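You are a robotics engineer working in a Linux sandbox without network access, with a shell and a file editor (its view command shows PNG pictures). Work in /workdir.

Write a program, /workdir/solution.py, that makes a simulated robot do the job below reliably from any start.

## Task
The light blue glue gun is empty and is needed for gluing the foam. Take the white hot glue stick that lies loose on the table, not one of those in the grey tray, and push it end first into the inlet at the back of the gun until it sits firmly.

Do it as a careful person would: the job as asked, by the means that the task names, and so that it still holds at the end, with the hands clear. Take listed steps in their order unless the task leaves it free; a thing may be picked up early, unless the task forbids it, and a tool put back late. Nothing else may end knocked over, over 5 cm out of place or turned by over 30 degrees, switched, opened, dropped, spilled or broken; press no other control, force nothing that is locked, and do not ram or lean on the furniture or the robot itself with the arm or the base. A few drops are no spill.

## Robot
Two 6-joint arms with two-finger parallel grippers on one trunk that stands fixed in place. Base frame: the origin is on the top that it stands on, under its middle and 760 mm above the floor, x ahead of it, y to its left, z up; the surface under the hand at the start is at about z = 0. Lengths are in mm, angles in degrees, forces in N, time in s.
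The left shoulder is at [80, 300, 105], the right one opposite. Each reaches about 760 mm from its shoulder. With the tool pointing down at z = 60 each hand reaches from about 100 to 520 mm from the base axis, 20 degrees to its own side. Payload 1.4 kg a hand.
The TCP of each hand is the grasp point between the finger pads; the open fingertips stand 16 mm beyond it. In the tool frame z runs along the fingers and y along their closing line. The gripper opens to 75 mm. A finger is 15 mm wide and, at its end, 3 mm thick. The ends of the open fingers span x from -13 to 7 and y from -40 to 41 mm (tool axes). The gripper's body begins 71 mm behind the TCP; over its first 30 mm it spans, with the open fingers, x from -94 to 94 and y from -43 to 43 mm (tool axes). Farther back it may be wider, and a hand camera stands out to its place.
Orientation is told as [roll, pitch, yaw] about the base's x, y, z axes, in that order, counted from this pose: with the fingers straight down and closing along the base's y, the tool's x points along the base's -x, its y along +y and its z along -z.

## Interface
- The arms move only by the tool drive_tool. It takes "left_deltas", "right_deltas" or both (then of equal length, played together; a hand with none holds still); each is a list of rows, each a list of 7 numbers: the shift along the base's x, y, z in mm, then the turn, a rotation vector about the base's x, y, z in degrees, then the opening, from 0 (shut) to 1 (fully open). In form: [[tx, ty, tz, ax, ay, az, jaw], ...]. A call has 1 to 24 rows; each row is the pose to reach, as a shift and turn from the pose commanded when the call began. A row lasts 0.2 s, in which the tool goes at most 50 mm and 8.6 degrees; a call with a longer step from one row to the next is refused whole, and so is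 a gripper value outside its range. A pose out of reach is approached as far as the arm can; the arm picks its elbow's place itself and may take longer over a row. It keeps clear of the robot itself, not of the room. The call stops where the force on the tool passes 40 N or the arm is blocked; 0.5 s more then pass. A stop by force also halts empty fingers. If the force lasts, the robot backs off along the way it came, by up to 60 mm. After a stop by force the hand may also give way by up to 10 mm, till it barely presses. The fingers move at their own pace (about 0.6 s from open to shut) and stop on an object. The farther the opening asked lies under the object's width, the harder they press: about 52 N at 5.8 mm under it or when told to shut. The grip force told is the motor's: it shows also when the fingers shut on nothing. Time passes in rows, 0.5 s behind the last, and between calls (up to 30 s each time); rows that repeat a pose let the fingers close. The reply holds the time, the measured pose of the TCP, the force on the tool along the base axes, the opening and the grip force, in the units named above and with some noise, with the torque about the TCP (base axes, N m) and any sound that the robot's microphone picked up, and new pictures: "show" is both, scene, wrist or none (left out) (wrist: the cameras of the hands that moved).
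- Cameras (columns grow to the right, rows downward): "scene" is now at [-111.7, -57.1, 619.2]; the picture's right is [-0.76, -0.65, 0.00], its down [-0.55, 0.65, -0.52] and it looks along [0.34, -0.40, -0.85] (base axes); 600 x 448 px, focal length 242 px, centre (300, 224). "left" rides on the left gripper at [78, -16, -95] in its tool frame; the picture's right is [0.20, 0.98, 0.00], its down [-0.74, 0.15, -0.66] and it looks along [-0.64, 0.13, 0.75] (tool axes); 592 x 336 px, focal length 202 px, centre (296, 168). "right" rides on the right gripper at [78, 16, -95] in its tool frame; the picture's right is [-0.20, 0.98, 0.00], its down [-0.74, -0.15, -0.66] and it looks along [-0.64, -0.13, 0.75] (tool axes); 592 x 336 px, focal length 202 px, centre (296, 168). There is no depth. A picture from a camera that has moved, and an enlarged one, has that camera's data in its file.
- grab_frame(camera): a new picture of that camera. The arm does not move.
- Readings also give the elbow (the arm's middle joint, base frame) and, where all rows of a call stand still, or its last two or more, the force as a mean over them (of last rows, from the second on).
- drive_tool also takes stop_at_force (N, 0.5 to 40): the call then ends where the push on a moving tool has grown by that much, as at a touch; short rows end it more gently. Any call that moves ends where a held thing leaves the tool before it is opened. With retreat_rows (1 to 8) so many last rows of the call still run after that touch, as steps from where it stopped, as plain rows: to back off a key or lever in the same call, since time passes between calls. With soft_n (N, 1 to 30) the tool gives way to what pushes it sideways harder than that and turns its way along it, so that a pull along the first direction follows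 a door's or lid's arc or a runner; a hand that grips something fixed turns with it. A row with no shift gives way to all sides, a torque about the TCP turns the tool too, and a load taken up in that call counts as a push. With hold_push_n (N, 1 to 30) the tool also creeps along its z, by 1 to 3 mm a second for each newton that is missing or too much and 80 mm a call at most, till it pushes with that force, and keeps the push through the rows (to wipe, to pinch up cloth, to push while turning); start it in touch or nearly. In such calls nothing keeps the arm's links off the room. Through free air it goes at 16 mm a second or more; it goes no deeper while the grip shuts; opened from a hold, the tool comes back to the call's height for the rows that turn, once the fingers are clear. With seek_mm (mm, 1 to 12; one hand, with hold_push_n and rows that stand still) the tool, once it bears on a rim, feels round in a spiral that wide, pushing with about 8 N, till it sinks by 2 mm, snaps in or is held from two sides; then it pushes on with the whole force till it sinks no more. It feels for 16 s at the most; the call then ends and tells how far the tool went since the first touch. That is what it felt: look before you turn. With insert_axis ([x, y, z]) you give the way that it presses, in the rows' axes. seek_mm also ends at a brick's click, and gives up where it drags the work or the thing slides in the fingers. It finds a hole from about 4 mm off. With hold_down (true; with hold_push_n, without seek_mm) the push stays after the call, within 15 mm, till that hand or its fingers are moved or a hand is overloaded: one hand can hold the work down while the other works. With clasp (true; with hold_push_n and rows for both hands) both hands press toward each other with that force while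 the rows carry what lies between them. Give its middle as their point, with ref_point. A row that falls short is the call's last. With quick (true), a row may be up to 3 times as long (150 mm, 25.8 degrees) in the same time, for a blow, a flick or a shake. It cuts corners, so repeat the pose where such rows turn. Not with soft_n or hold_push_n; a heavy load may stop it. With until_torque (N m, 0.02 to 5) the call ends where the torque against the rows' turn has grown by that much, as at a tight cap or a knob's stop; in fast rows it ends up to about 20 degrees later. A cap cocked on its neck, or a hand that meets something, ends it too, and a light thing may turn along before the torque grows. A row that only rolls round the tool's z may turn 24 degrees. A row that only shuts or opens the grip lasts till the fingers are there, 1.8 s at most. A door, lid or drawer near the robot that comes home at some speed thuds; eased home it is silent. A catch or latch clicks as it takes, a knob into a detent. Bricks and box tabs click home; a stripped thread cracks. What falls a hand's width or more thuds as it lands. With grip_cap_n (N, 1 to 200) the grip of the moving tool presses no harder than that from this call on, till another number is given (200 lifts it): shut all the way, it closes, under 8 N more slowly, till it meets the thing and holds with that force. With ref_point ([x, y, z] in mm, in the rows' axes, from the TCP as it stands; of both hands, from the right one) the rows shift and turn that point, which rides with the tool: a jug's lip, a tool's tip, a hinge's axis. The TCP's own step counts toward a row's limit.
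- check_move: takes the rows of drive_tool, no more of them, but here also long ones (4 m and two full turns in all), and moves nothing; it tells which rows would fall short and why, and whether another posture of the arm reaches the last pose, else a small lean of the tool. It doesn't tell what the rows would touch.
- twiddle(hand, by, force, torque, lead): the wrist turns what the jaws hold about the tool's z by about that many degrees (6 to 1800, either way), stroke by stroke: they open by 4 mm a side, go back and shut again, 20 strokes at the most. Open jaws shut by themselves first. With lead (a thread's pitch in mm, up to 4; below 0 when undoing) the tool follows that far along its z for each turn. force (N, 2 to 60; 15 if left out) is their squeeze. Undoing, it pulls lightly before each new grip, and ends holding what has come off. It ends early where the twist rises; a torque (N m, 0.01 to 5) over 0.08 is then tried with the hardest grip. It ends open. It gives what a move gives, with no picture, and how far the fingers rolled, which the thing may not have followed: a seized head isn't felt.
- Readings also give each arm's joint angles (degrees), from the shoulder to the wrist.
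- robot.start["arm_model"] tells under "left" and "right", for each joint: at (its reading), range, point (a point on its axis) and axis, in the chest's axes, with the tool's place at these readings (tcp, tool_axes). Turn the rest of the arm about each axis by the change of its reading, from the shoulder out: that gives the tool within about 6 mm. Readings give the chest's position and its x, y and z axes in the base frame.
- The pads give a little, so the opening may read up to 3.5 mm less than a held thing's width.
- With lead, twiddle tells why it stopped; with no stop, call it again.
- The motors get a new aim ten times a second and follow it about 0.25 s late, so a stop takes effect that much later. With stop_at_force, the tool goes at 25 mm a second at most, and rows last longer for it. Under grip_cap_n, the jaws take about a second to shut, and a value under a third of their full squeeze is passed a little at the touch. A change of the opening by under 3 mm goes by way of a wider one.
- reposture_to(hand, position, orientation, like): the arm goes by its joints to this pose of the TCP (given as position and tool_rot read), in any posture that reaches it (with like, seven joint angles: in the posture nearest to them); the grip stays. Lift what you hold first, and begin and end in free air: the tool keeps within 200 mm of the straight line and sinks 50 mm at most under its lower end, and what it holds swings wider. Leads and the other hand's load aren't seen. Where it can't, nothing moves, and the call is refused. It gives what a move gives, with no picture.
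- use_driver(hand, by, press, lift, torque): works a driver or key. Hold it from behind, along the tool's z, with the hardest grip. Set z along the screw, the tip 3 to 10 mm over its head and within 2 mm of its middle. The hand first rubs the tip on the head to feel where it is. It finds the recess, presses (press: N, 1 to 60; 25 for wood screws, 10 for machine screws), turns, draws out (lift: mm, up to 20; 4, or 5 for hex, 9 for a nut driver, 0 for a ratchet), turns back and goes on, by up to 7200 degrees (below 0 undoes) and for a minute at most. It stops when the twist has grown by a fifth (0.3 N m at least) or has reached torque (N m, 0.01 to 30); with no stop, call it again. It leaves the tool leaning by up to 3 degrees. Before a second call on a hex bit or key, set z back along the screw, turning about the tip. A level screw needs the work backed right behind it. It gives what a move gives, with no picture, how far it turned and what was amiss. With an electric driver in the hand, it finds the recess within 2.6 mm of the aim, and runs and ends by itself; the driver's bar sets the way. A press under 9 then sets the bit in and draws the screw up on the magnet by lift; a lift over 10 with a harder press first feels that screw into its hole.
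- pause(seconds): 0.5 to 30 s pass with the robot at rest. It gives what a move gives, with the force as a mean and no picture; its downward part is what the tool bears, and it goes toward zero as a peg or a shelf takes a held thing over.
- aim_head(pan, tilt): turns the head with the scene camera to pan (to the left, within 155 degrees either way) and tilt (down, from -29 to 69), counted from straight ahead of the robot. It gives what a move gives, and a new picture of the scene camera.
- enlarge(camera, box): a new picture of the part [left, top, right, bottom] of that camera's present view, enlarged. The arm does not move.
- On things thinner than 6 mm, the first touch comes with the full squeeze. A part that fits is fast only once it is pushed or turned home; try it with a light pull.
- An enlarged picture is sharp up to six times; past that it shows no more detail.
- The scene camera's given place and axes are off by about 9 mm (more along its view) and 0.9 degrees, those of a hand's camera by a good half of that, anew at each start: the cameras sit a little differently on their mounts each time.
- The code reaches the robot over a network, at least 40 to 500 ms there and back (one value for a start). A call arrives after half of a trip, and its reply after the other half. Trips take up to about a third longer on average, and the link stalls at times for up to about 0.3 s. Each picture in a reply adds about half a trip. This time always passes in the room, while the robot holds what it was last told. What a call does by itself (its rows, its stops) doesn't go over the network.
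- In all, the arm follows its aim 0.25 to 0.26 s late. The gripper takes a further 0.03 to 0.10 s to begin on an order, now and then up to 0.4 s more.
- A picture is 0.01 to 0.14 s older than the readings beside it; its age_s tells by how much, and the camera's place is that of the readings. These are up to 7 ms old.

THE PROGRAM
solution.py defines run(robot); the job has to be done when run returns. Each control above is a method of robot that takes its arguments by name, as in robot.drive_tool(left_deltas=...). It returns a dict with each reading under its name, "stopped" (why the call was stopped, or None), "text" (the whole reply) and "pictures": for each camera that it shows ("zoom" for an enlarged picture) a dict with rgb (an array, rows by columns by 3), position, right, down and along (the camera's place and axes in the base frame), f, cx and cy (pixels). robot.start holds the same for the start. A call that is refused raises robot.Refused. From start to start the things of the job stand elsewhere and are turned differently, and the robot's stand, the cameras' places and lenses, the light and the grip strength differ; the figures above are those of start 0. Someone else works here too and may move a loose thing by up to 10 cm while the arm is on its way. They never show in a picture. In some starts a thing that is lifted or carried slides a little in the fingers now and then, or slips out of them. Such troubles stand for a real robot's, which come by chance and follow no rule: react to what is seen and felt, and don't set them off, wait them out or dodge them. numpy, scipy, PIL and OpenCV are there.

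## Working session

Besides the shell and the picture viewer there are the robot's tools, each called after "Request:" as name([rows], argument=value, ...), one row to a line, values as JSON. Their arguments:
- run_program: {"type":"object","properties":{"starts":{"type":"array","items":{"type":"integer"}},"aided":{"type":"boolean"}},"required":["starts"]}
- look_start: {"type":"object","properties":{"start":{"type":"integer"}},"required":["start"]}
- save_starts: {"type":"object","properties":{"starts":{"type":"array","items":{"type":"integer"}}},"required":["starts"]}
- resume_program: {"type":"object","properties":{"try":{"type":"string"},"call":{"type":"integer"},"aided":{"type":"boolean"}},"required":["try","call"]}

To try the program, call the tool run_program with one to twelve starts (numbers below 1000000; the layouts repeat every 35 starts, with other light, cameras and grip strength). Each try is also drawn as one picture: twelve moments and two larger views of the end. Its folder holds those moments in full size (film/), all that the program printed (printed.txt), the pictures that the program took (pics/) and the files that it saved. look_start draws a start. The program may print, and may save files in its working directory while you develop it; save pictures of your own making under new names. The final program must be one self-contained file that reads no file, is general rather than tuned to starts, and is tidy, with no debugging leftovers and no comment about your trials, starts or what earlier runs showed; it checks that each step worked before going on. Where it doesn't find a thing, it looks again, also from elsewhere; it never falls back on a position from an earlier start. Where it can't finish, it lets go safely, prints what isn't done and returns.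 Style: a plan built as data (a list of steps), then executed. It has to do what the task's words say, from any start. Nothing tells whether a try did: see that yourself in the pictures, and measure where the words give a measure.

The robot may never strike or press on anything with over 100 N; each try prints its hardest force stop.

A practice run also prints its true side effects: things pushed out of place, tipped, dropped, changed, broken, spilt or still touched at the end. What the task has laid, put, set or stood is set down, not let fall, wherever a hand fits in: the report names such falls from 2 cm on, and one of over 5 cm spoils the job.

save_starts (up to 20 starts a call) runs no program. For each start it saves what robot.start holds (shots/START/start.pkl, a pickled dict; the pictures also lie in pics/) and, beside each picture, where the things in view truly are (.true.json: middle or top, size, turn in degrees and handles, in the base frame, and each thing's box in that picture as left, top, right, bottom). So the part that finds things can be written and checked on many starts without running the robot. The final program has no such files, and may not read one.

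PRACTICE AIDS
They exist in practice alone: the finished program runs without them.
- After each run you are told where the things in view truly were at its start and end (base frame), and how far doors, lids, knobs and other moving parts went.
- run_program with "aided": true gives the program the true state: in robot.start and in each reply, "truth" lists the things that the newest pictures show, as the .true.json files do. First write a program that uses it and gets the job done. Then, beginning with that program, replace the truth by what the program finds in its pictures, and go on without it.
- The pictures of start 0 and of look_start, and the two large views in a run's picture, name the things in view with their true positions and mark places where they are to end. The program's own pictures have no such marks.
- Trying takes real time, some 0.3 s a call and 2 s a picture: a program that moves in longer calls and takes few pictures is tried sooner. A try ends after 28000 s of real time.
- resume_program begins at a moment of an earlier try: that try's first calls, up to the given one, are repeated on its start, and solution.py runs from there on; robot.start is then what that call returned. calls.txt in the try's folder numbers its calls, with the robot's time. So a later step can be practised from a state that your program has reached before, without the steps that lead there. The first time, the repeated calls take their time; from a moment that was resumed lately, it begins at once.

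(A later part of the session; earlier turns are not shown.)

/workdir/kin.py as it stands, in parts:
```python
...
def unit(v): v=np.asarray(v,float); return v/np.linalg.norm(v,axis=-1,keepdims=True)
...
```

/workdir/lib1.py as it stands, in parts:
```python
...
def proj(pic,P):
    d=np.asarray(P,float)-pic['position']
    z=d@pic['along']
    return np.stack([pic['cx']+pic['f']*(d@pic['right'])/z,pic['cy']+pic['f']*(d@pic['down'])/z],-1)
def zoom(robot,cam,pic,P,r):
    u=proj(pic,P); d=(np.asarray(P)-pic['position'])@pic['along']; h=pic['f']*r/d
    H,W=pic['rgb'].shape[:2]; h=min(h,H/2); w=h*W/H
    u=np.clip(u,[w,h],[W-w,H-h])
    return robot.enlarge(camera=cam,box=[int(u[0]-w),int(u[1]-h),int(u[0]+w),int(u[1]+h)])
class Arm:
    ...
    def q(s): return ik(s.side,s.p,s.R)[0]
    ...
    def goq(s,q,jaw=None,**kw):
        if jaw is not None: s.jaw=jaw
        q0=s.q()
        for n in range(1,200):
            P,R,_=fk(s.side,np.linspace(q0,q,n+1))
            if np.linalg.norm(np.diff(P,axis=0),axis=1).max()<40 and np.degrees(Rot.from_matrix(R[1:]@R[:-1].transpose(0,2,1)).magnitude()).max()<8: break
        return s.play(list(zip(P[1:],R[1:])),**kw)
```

Request:
run_program(starts=[9])

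```text
start 9: the program ran to its end; ended at 25 s after 9 calls; force stops 0; side effects: none; picture: runs/008_start9/film.png
truly, at the start (base frame, mm): hot glue stick middle [200.0, -384.0, 4.0], turned -80.0 degrees; glue gun inlet top [191.0, -193.0, 69.0], turned 26.0 degrees; bamboo board middle [361.0, 284.0, 8.0], turned -97.0 degrees; card fence middle [300.0, 300.0, 16.0], turned -126.0 degrees; felt pen middle [301.0, 237.0, 21.0], turned -37.0 degrees; long foam slab middle [565.0, 270.0, 11.0], turned -96.0 degrees; foam crumb middle [508.0, 152.0, 3.0], turned -75.0 degrees; pen cap middle [254.0, 174.0, 22.0], turned -37.0 degrees; small foam block middle [538.0, 85.0, 11.0], turned -81.0 degrees; card offcut middle [438.0, 45.0, 0.0], turned -70.0 degrees; foam egg middle [552.0, 515.0, 27.0], turned -160.0 degrees; card offcut middle [410.0, 36.0, 0.0], turned 0.0 degrees; foam wing middle [660.0, 346.0, 5.0], turned -110.0 degrees; foam wing middle [667.0, 311.0, 5.0], turned 75.0 degrees; card offcut middle [466.0, 36.0, 0.0], turned 70.0 degrees; foam flower middle [673.0, 235.0, 5.0], turned -90.0 degrees
truly, at the end (base frame, mm): hot glue stick middle [200.0, -384.0, 4.0], turned -80.0 degrees; glue gun inlet top [191.0, -193.0, 69.0], turned 26.0 degrees; bamboo board middle [361.0, 284.0, 8.0], turned -97.0 degrees; card fence middle [300.0, 300.0, 16.0], turned -126.0 degrees; felt pen middle [301.0, 237.0, 21.0], turned -37.0 degrees; long foam slab middle [565.0, 270.0, 11.0], turned -96.0 degrees; foam crumb middle [508.0, 152.0, 3.0], turned -75.0 degrees; pen cap middle [254.0, 174.0, 22.0], turned -37.0 degrees; craft chick middle [581.0, 436.0, 38.0], turned -104.0 degrees; ruler middle [212.0, -90.0, 1.0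], turned -87.0 degrees; glue gun middle [209.0, -194.0, 53.0], turned 179.0 degrees; small foam block middle [538.0, 85.0, 11.0], turned -81.0 degrees; drip tile middle [330.0, -25.0, 3.0], turned -107.0 degrees; card offcut middle [438.0, 45.0, 0.0], turned -70.0 degrees; foam egg middle [552.0, 515.0, 27.0], turned -160.0 degrees; foam crumb middle [610.0, 150.0, 3.0], turned 25.0 degrees
(np.float64(34.04356442027877), array([ 49.68628542, -22.02995722, 140.52541131, -28.49545409,
        53.95643558, -35.64617045]), -1)
r cmd [200.  50. 250.] err [-0.5 -1.2 -1. ] [-0.3 -0.  -0.1] F [1.4, 1.9, 1.2] gap 75.2 t 13.1
r cmd [200.  50. 250.] err [-0.9 -1.1 -1.2] [-0.2  0.  -0.1] F [0.4, 0.4, -1.3] gap 7.1 t 16.8
(np.float64(30.858904447769163), array([ 36.19439107, -23.61223891, 143.92211092, -30.30987201,
        57.14109555,  55.0811929 ]), 1)
r cmd [200.  -0. 250.] err [-0.3  0.9 -1.5] [-0.1 -0.4  0. ] F [0.6, 0.9, 0.2] gap 7.1 t 23.2
```

```bash
cd /workdir; cat > t.py <<'E'
from kin import *
import pickle,cv2
exec(open('lib1.py').read())
log=pickle.load(open('runs/008_start9/log.pkl','rb')); ims=[]
for p,M,ax,z,w in log:
    # rectify on plane through the tool: columns = x or y, rows = z
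    a,b=np.meshgrid(np.arange(-130,130,.5),np.arange(-230,50,.5))
    L=np.stack([0*a-40,a,b],-1) if ax==0 else np.stack([a,0*a,b],-1)
    uv=proj(z,p+L@M.T).astype(np.float32); im=cv2.remap(z['rgb'],uv[...,0],uv[...,1],cv2.INTER_LINEAR)
    im=(255*(im/255.)**0.6).astype(np.uint8)
    for k in range(-120,130,20): cv2.line(im,(2*(k+130),0),(2*(k+130),560),(255,0,0) if k==0 else (0,200,255),1); cv2.putText(im,str(k),(2*(k+130)-12,555),0,.33,(255,0,0))
    for k in range(-220,50,20): cv2.line(im,(0,2*(k+230)),(520,2*(k+230)),(255,0,0) if k==0 else (0,200,255),1); cv2.putText(im,str(k),(0,2*(k+230)),0,.33,(255,0,0))
    ims.append(im)
im=np.hstack(ims); w=np.hstack([log[0][4]['rgb'],log[1][4]['rgb']]); w=np.pad(w,((0,0),(0,im.shape[1]-w.shape[1]),(0,0)))
cv2.imwrite('my/m.png',np.vstack([im,w])[...,::-1])
E
python3 t.py
```

```text
(no output)
```

View /workdir/my/m.png

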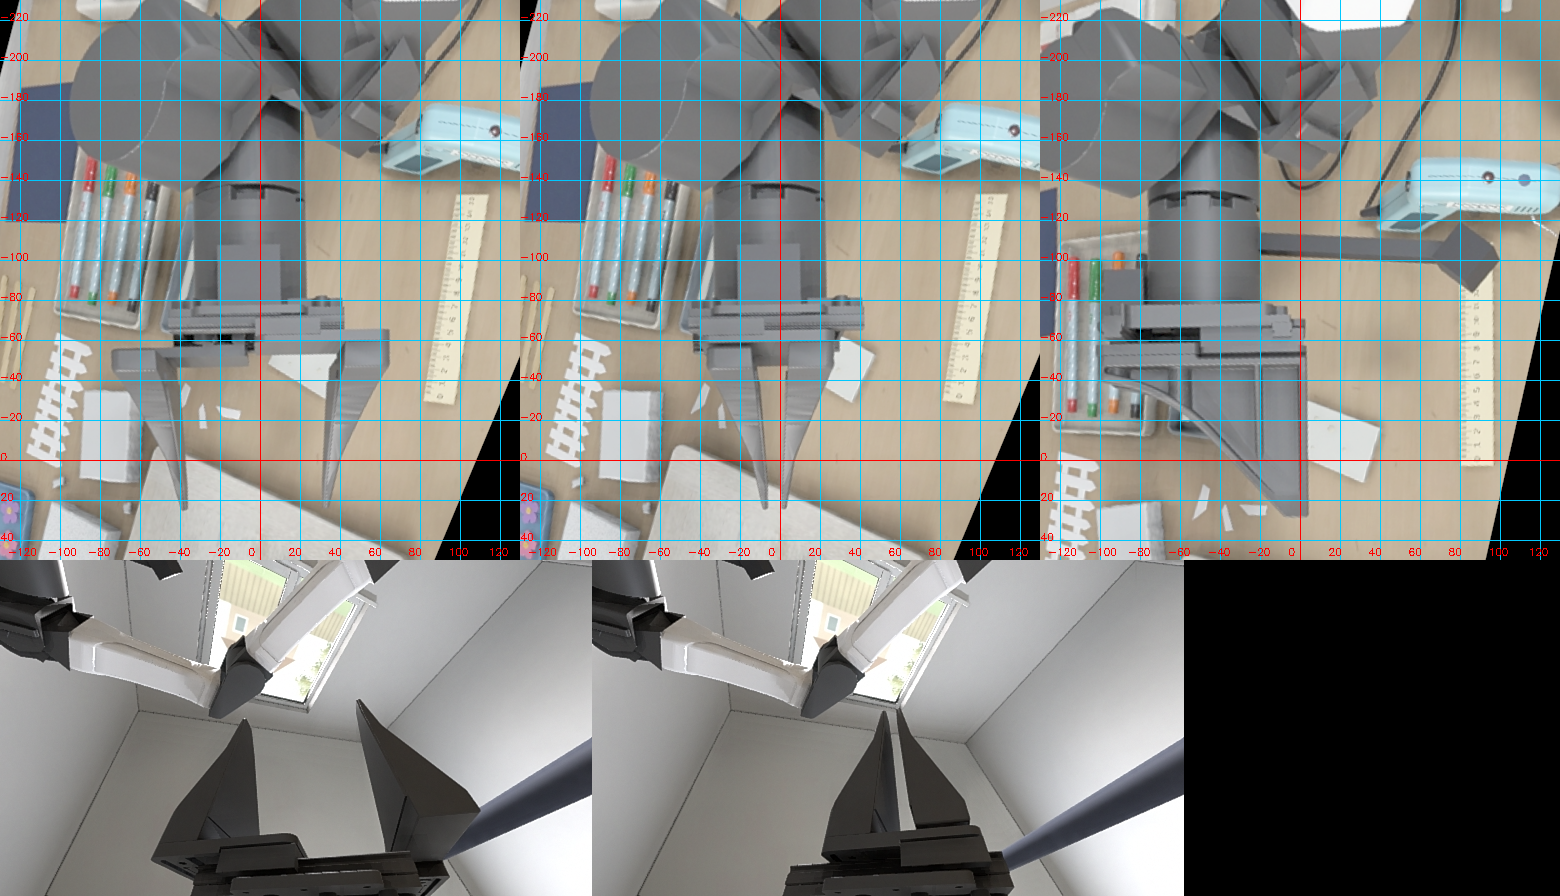

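```bash
cd /workdir
cat > gm.py <<'E'
import pickle,numpy as np,cv2
from scipy.optimize import least_squares
from scipy import ndimage as ndi
from kin import *
pics,cams,c,G=pickle.load(open('my/ba0.pkl','rb'))
U=np.array([np.cos(np.radians(36)),0,-np.sin(np.radians(36))]); V=np.array([np.sin(np.radians(36)),0,np.cos(np.radians(36))]); W=np.array([0,1.,0]); ring=np.array([-15.1,0,94])
def section(u,top,bot,hw,r,shear=0):
    a=np.radians(np.linspace(0,90,5)); out=[]
    for v,sv in((top-r,1),(bot+r,-1)):
        for s in(1,-1): out+=[(u,v+sv*r*np.sin(t),s*(hw-r+r*np.cos(t))) for t in a]
    return out
def build(x):
    b=sum([section(*s) for s in x[:30].reshape(6,5)],[])
    h=x[30:]; r=h[9]; hp=[]
    for (u,v) in h[:8].reshape(4,2):
        for d in [(1,0,0),(-1,0,0),(0,1,0),(0,-1,0),(.7,.7,0),(.7,-.7,0),(-.7,.7,0),(-.7,-.7,0)]:
            for s in(1,-1): hp+=[(u+r*d[0],v+r*d[1],s*(h[8]-r)),(u+r*d[0]*.7,v+r*d[1]*.7,s*(h[8]-.3*r)),(u,v,s*h[8])]
    M=np.stack([U,V,W]); return [ring+np.array(b)@M,ring+np.array(hp)@M]
x0=np.array([2.5,11,-11,9,5, 7,16,-15,13,7, 45,21,-17,13.5,8, 75,20,-18,13.5,8, 95,13,-14,11,7, 104,9,-9,8,6, 5,-14,30,-14,8,-95,-18,-90,12,2],float)
pts=[]
for p in pics:
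    a=cv2.GaussianBlur(p['rgb'].astype(np.float32),(0,0),0.7); cy=(a[...,1]-a[...,0])/(a[...,1]+a[...,0]+10)
    m=cy>0.04; m=ndi.binary_opening(m,iterations=2); l,n=ndi.label(m); sc=[(np.clip(cy[l==i+1]-.09,0,1)).sum() for i in range(n)]
    m=ndi.binary_fill_holes(l==1+np.argmax(sc)); cs=max(cv2.findContours(m.astype(np.uint8),cv2.RETR_EXTERNAL,cv2.CHAIN_APPROX_NONE)[0],key=len)[:,0]
    lum=ndi.minimum_filter(a.max(2),7); H,Wd=m.shape
    ok=(cs[:,0]>2)&(cs[:,1]>2)&(cs[:,0]<Wd-3)&(cs[:,1]<H-3)&(lum[cs[:,1],cs[:,0]]>55)
    pts.append(cs[ok][::3]+.5)
def sd(P,q):
    h=P[cv2.convexHull(P.astype(np.float32),returnPoints=False)[:,0]]; e=np.roll(h,-1,0)-h; n=unit(np.stack([e[:,1],-e[:,0]],1))
    return (q@n.T-(h*n).sum(1)).max(1)
def hulls(x,i):
    t,R=cams[i]; d=x[40+6*i:46+6*i]; R=R@Rot.from_rotvec(d[:3],degrees=True).as_matrix(); p=pics[i]
    out=[]
    for P in build(x[:40]):
        v=(c+P@G.T-(c+[0,0,70]))@R+((c+[0,0,70])-t)@cams[i][1]+d[3:]; out.append(p['f']*v[:,:2]/v[:,2:]+[p['cx'],p['cy']])
    return out
def res(x):
    r=[np.min([sd(h,pts[i]) for h in hulls(x,i)],0)+.5 for i in range(len(pics))]
    return np.r_[np.concatenate(r),(x[:40]-x0)*.15,x[40:]*np.tile([2,2,2,5,5,1],len(pics))]
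x=np.r_[x0,np.zeros(6*len(pics))]
for fs in(5,1): s=least_squares(res,x,loss='cauchy',f_scale=fs,diff_step=None,x_scale=1,max_nfev=25); x=s.x
print(np.median(np.abs(s.fun))); print(x[:30].reshape(6,5).round(1),x[30:40].round(1)); print(x[40:].reshape(-1,6).round(1))
B=np.vstack(build(x[:40])); print(B.min(0),B.max(0))
ims=[]
for i,p in enumerate(pics):
    im=p['rgb'].copy()
    for h in hulls(x,i): cv2.polylines(im,[(cv2.convexHull(h.astype(np.float32))*16-8).astype(np.int32)],True,(255,0,0),1,cv2.LINE_AA,4)
    ims.append(im[:336,:592])
cv2.imwrite('my/m.png',np.vstack([np.hstack(ims[i:i+3]) for i in(0,3,6)])[...,::-1])
E
time python3 gm.py
```

```text
0.2795746690294436
[[ 2.00e+00  9.00e+00 -1.13e+01  1.00e+01  1.00e-01]
 [ 7.70e+00  1.44e+01 -1.76e+01  1.35e+01  7.60e+00]
 [ 3.64e+01  2.17e+01 -1.70e+01  1.35e+01  7.90e+00]
 [ 8.38e+01  2.03e+01 -1.68e+01  1.36e+01  7.40e+00]
 [ 9.40e+01  1.48e+01 -1.13e+01  1.26e+01  6.50e+00]
 [ 1.01e+02  7.30e+00 -7.80e+00  7.00e+00  6.30e+00]] [  6.5 -16.9  36.2 -14.7  21.3 -95.9  -6.5 -96.   12.1   2.9]
[[ 2.  -1.8  0.5  0.7  1.2  0.8]
 [ 0.3 -0.2  0.3  0.4  0.  -0.1]
 [-0.  -1.5 -0.1  0.8  0.1  2.4]
 [-1.9  0.5  0.4  0.5 -0.2 -0.9]
 [ 0.3  0.6  0.5 -0.4  0.   0.6]
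 [-2.2 -2.4 -1.1 -0.   0.  -2.2]
 [-0.   0.2  0.5  0.2  0.2 -0.1]
 [ 0.1 -0.2 -0.  -0.  -0.   0.8]
 [ 0.  -0.   0.  12.4 -0.  36.1]]
[-79.61945339 -13.55305175   1.03244437] [ 70.8959194   13.55305175 101.17803459]
real	0m57.001s
user	1m0.119s
sys	0m0.560s
```

View /workdir/my/m.png

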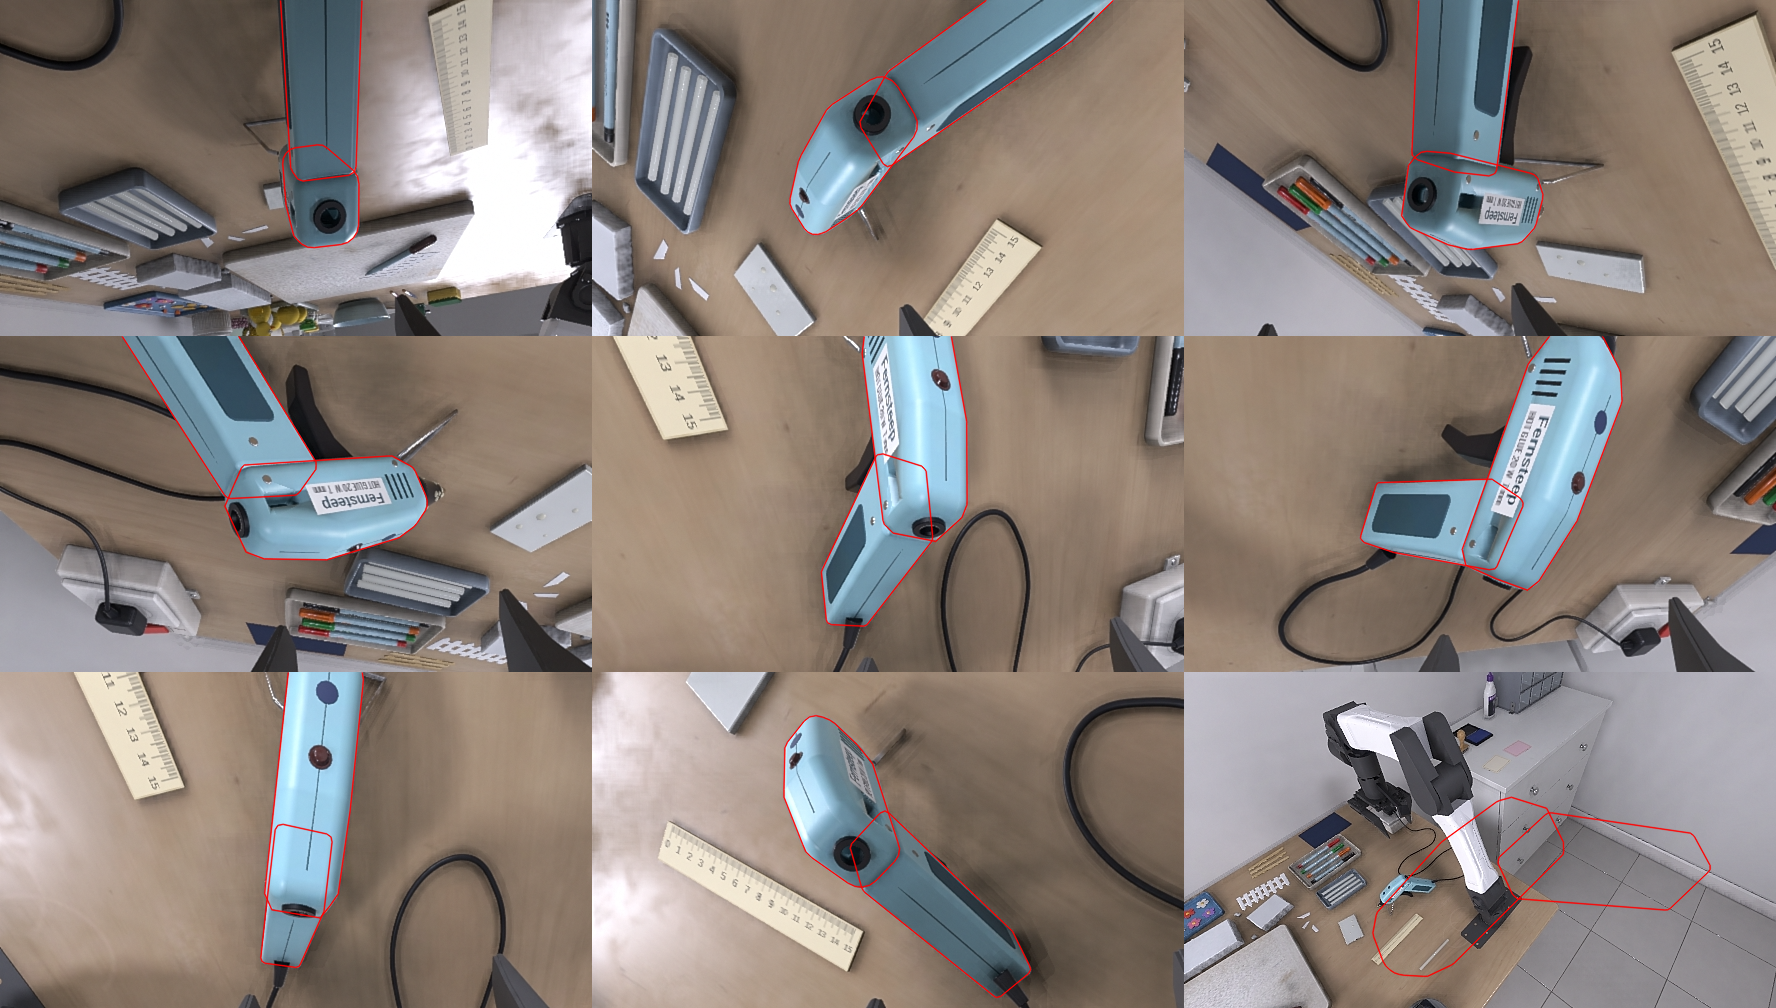

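```bash
cd /workdir
cat > ex4.py <<'E'
def run(robot):
    R=Arm(robot,'right'); D={}
    R.goq([0,-35,80,85,0,0],quiet=True)
    s=robot.aim_head(pan=-23,tilt=55); pic=s['pictures']['scene']; D['scene']=pic
    z=zoom(robot,'scene',pic,[290,-190,0],300); D['wide']=z['pictures']['zoom']
    T=robot.start['truth']+s['truth']+z['truth']
    inlet=[t for t in T if t['name']=='glue gun inlet'][0]
    z=zoom(robot,'scene',pic,inlet['top'],110); D['gun']=z['pictures']['zoom']; T+=z['truth']
    st=[t for t in T if t['name']=='hot glue stick' and t['centre'][2]<6.5]
    if not st:
        for P in ([130,-100,0],[230,-20,0],[300,-380,0],[470,-250,0]):
            T+=zoom(robot,'scene',pic,P,90)['truth']
            st=[t for t in T if t['name']=='hot glue stick' and t['centre'][2]<6.5]
            if st: break
    if st:
        z=zoom(robot,'scene',pic,st[0]['centre'],90); D['stick']=z['pictures']['zoom']; T+=z['truth']
    D['truth']=T; D['stick_t']=st[:1]
    pickle.dump(D,open('log.pkl','wb'))
E
cat kin.py lib1.py ex4.py > solution.py
```

```text
(no output)
```

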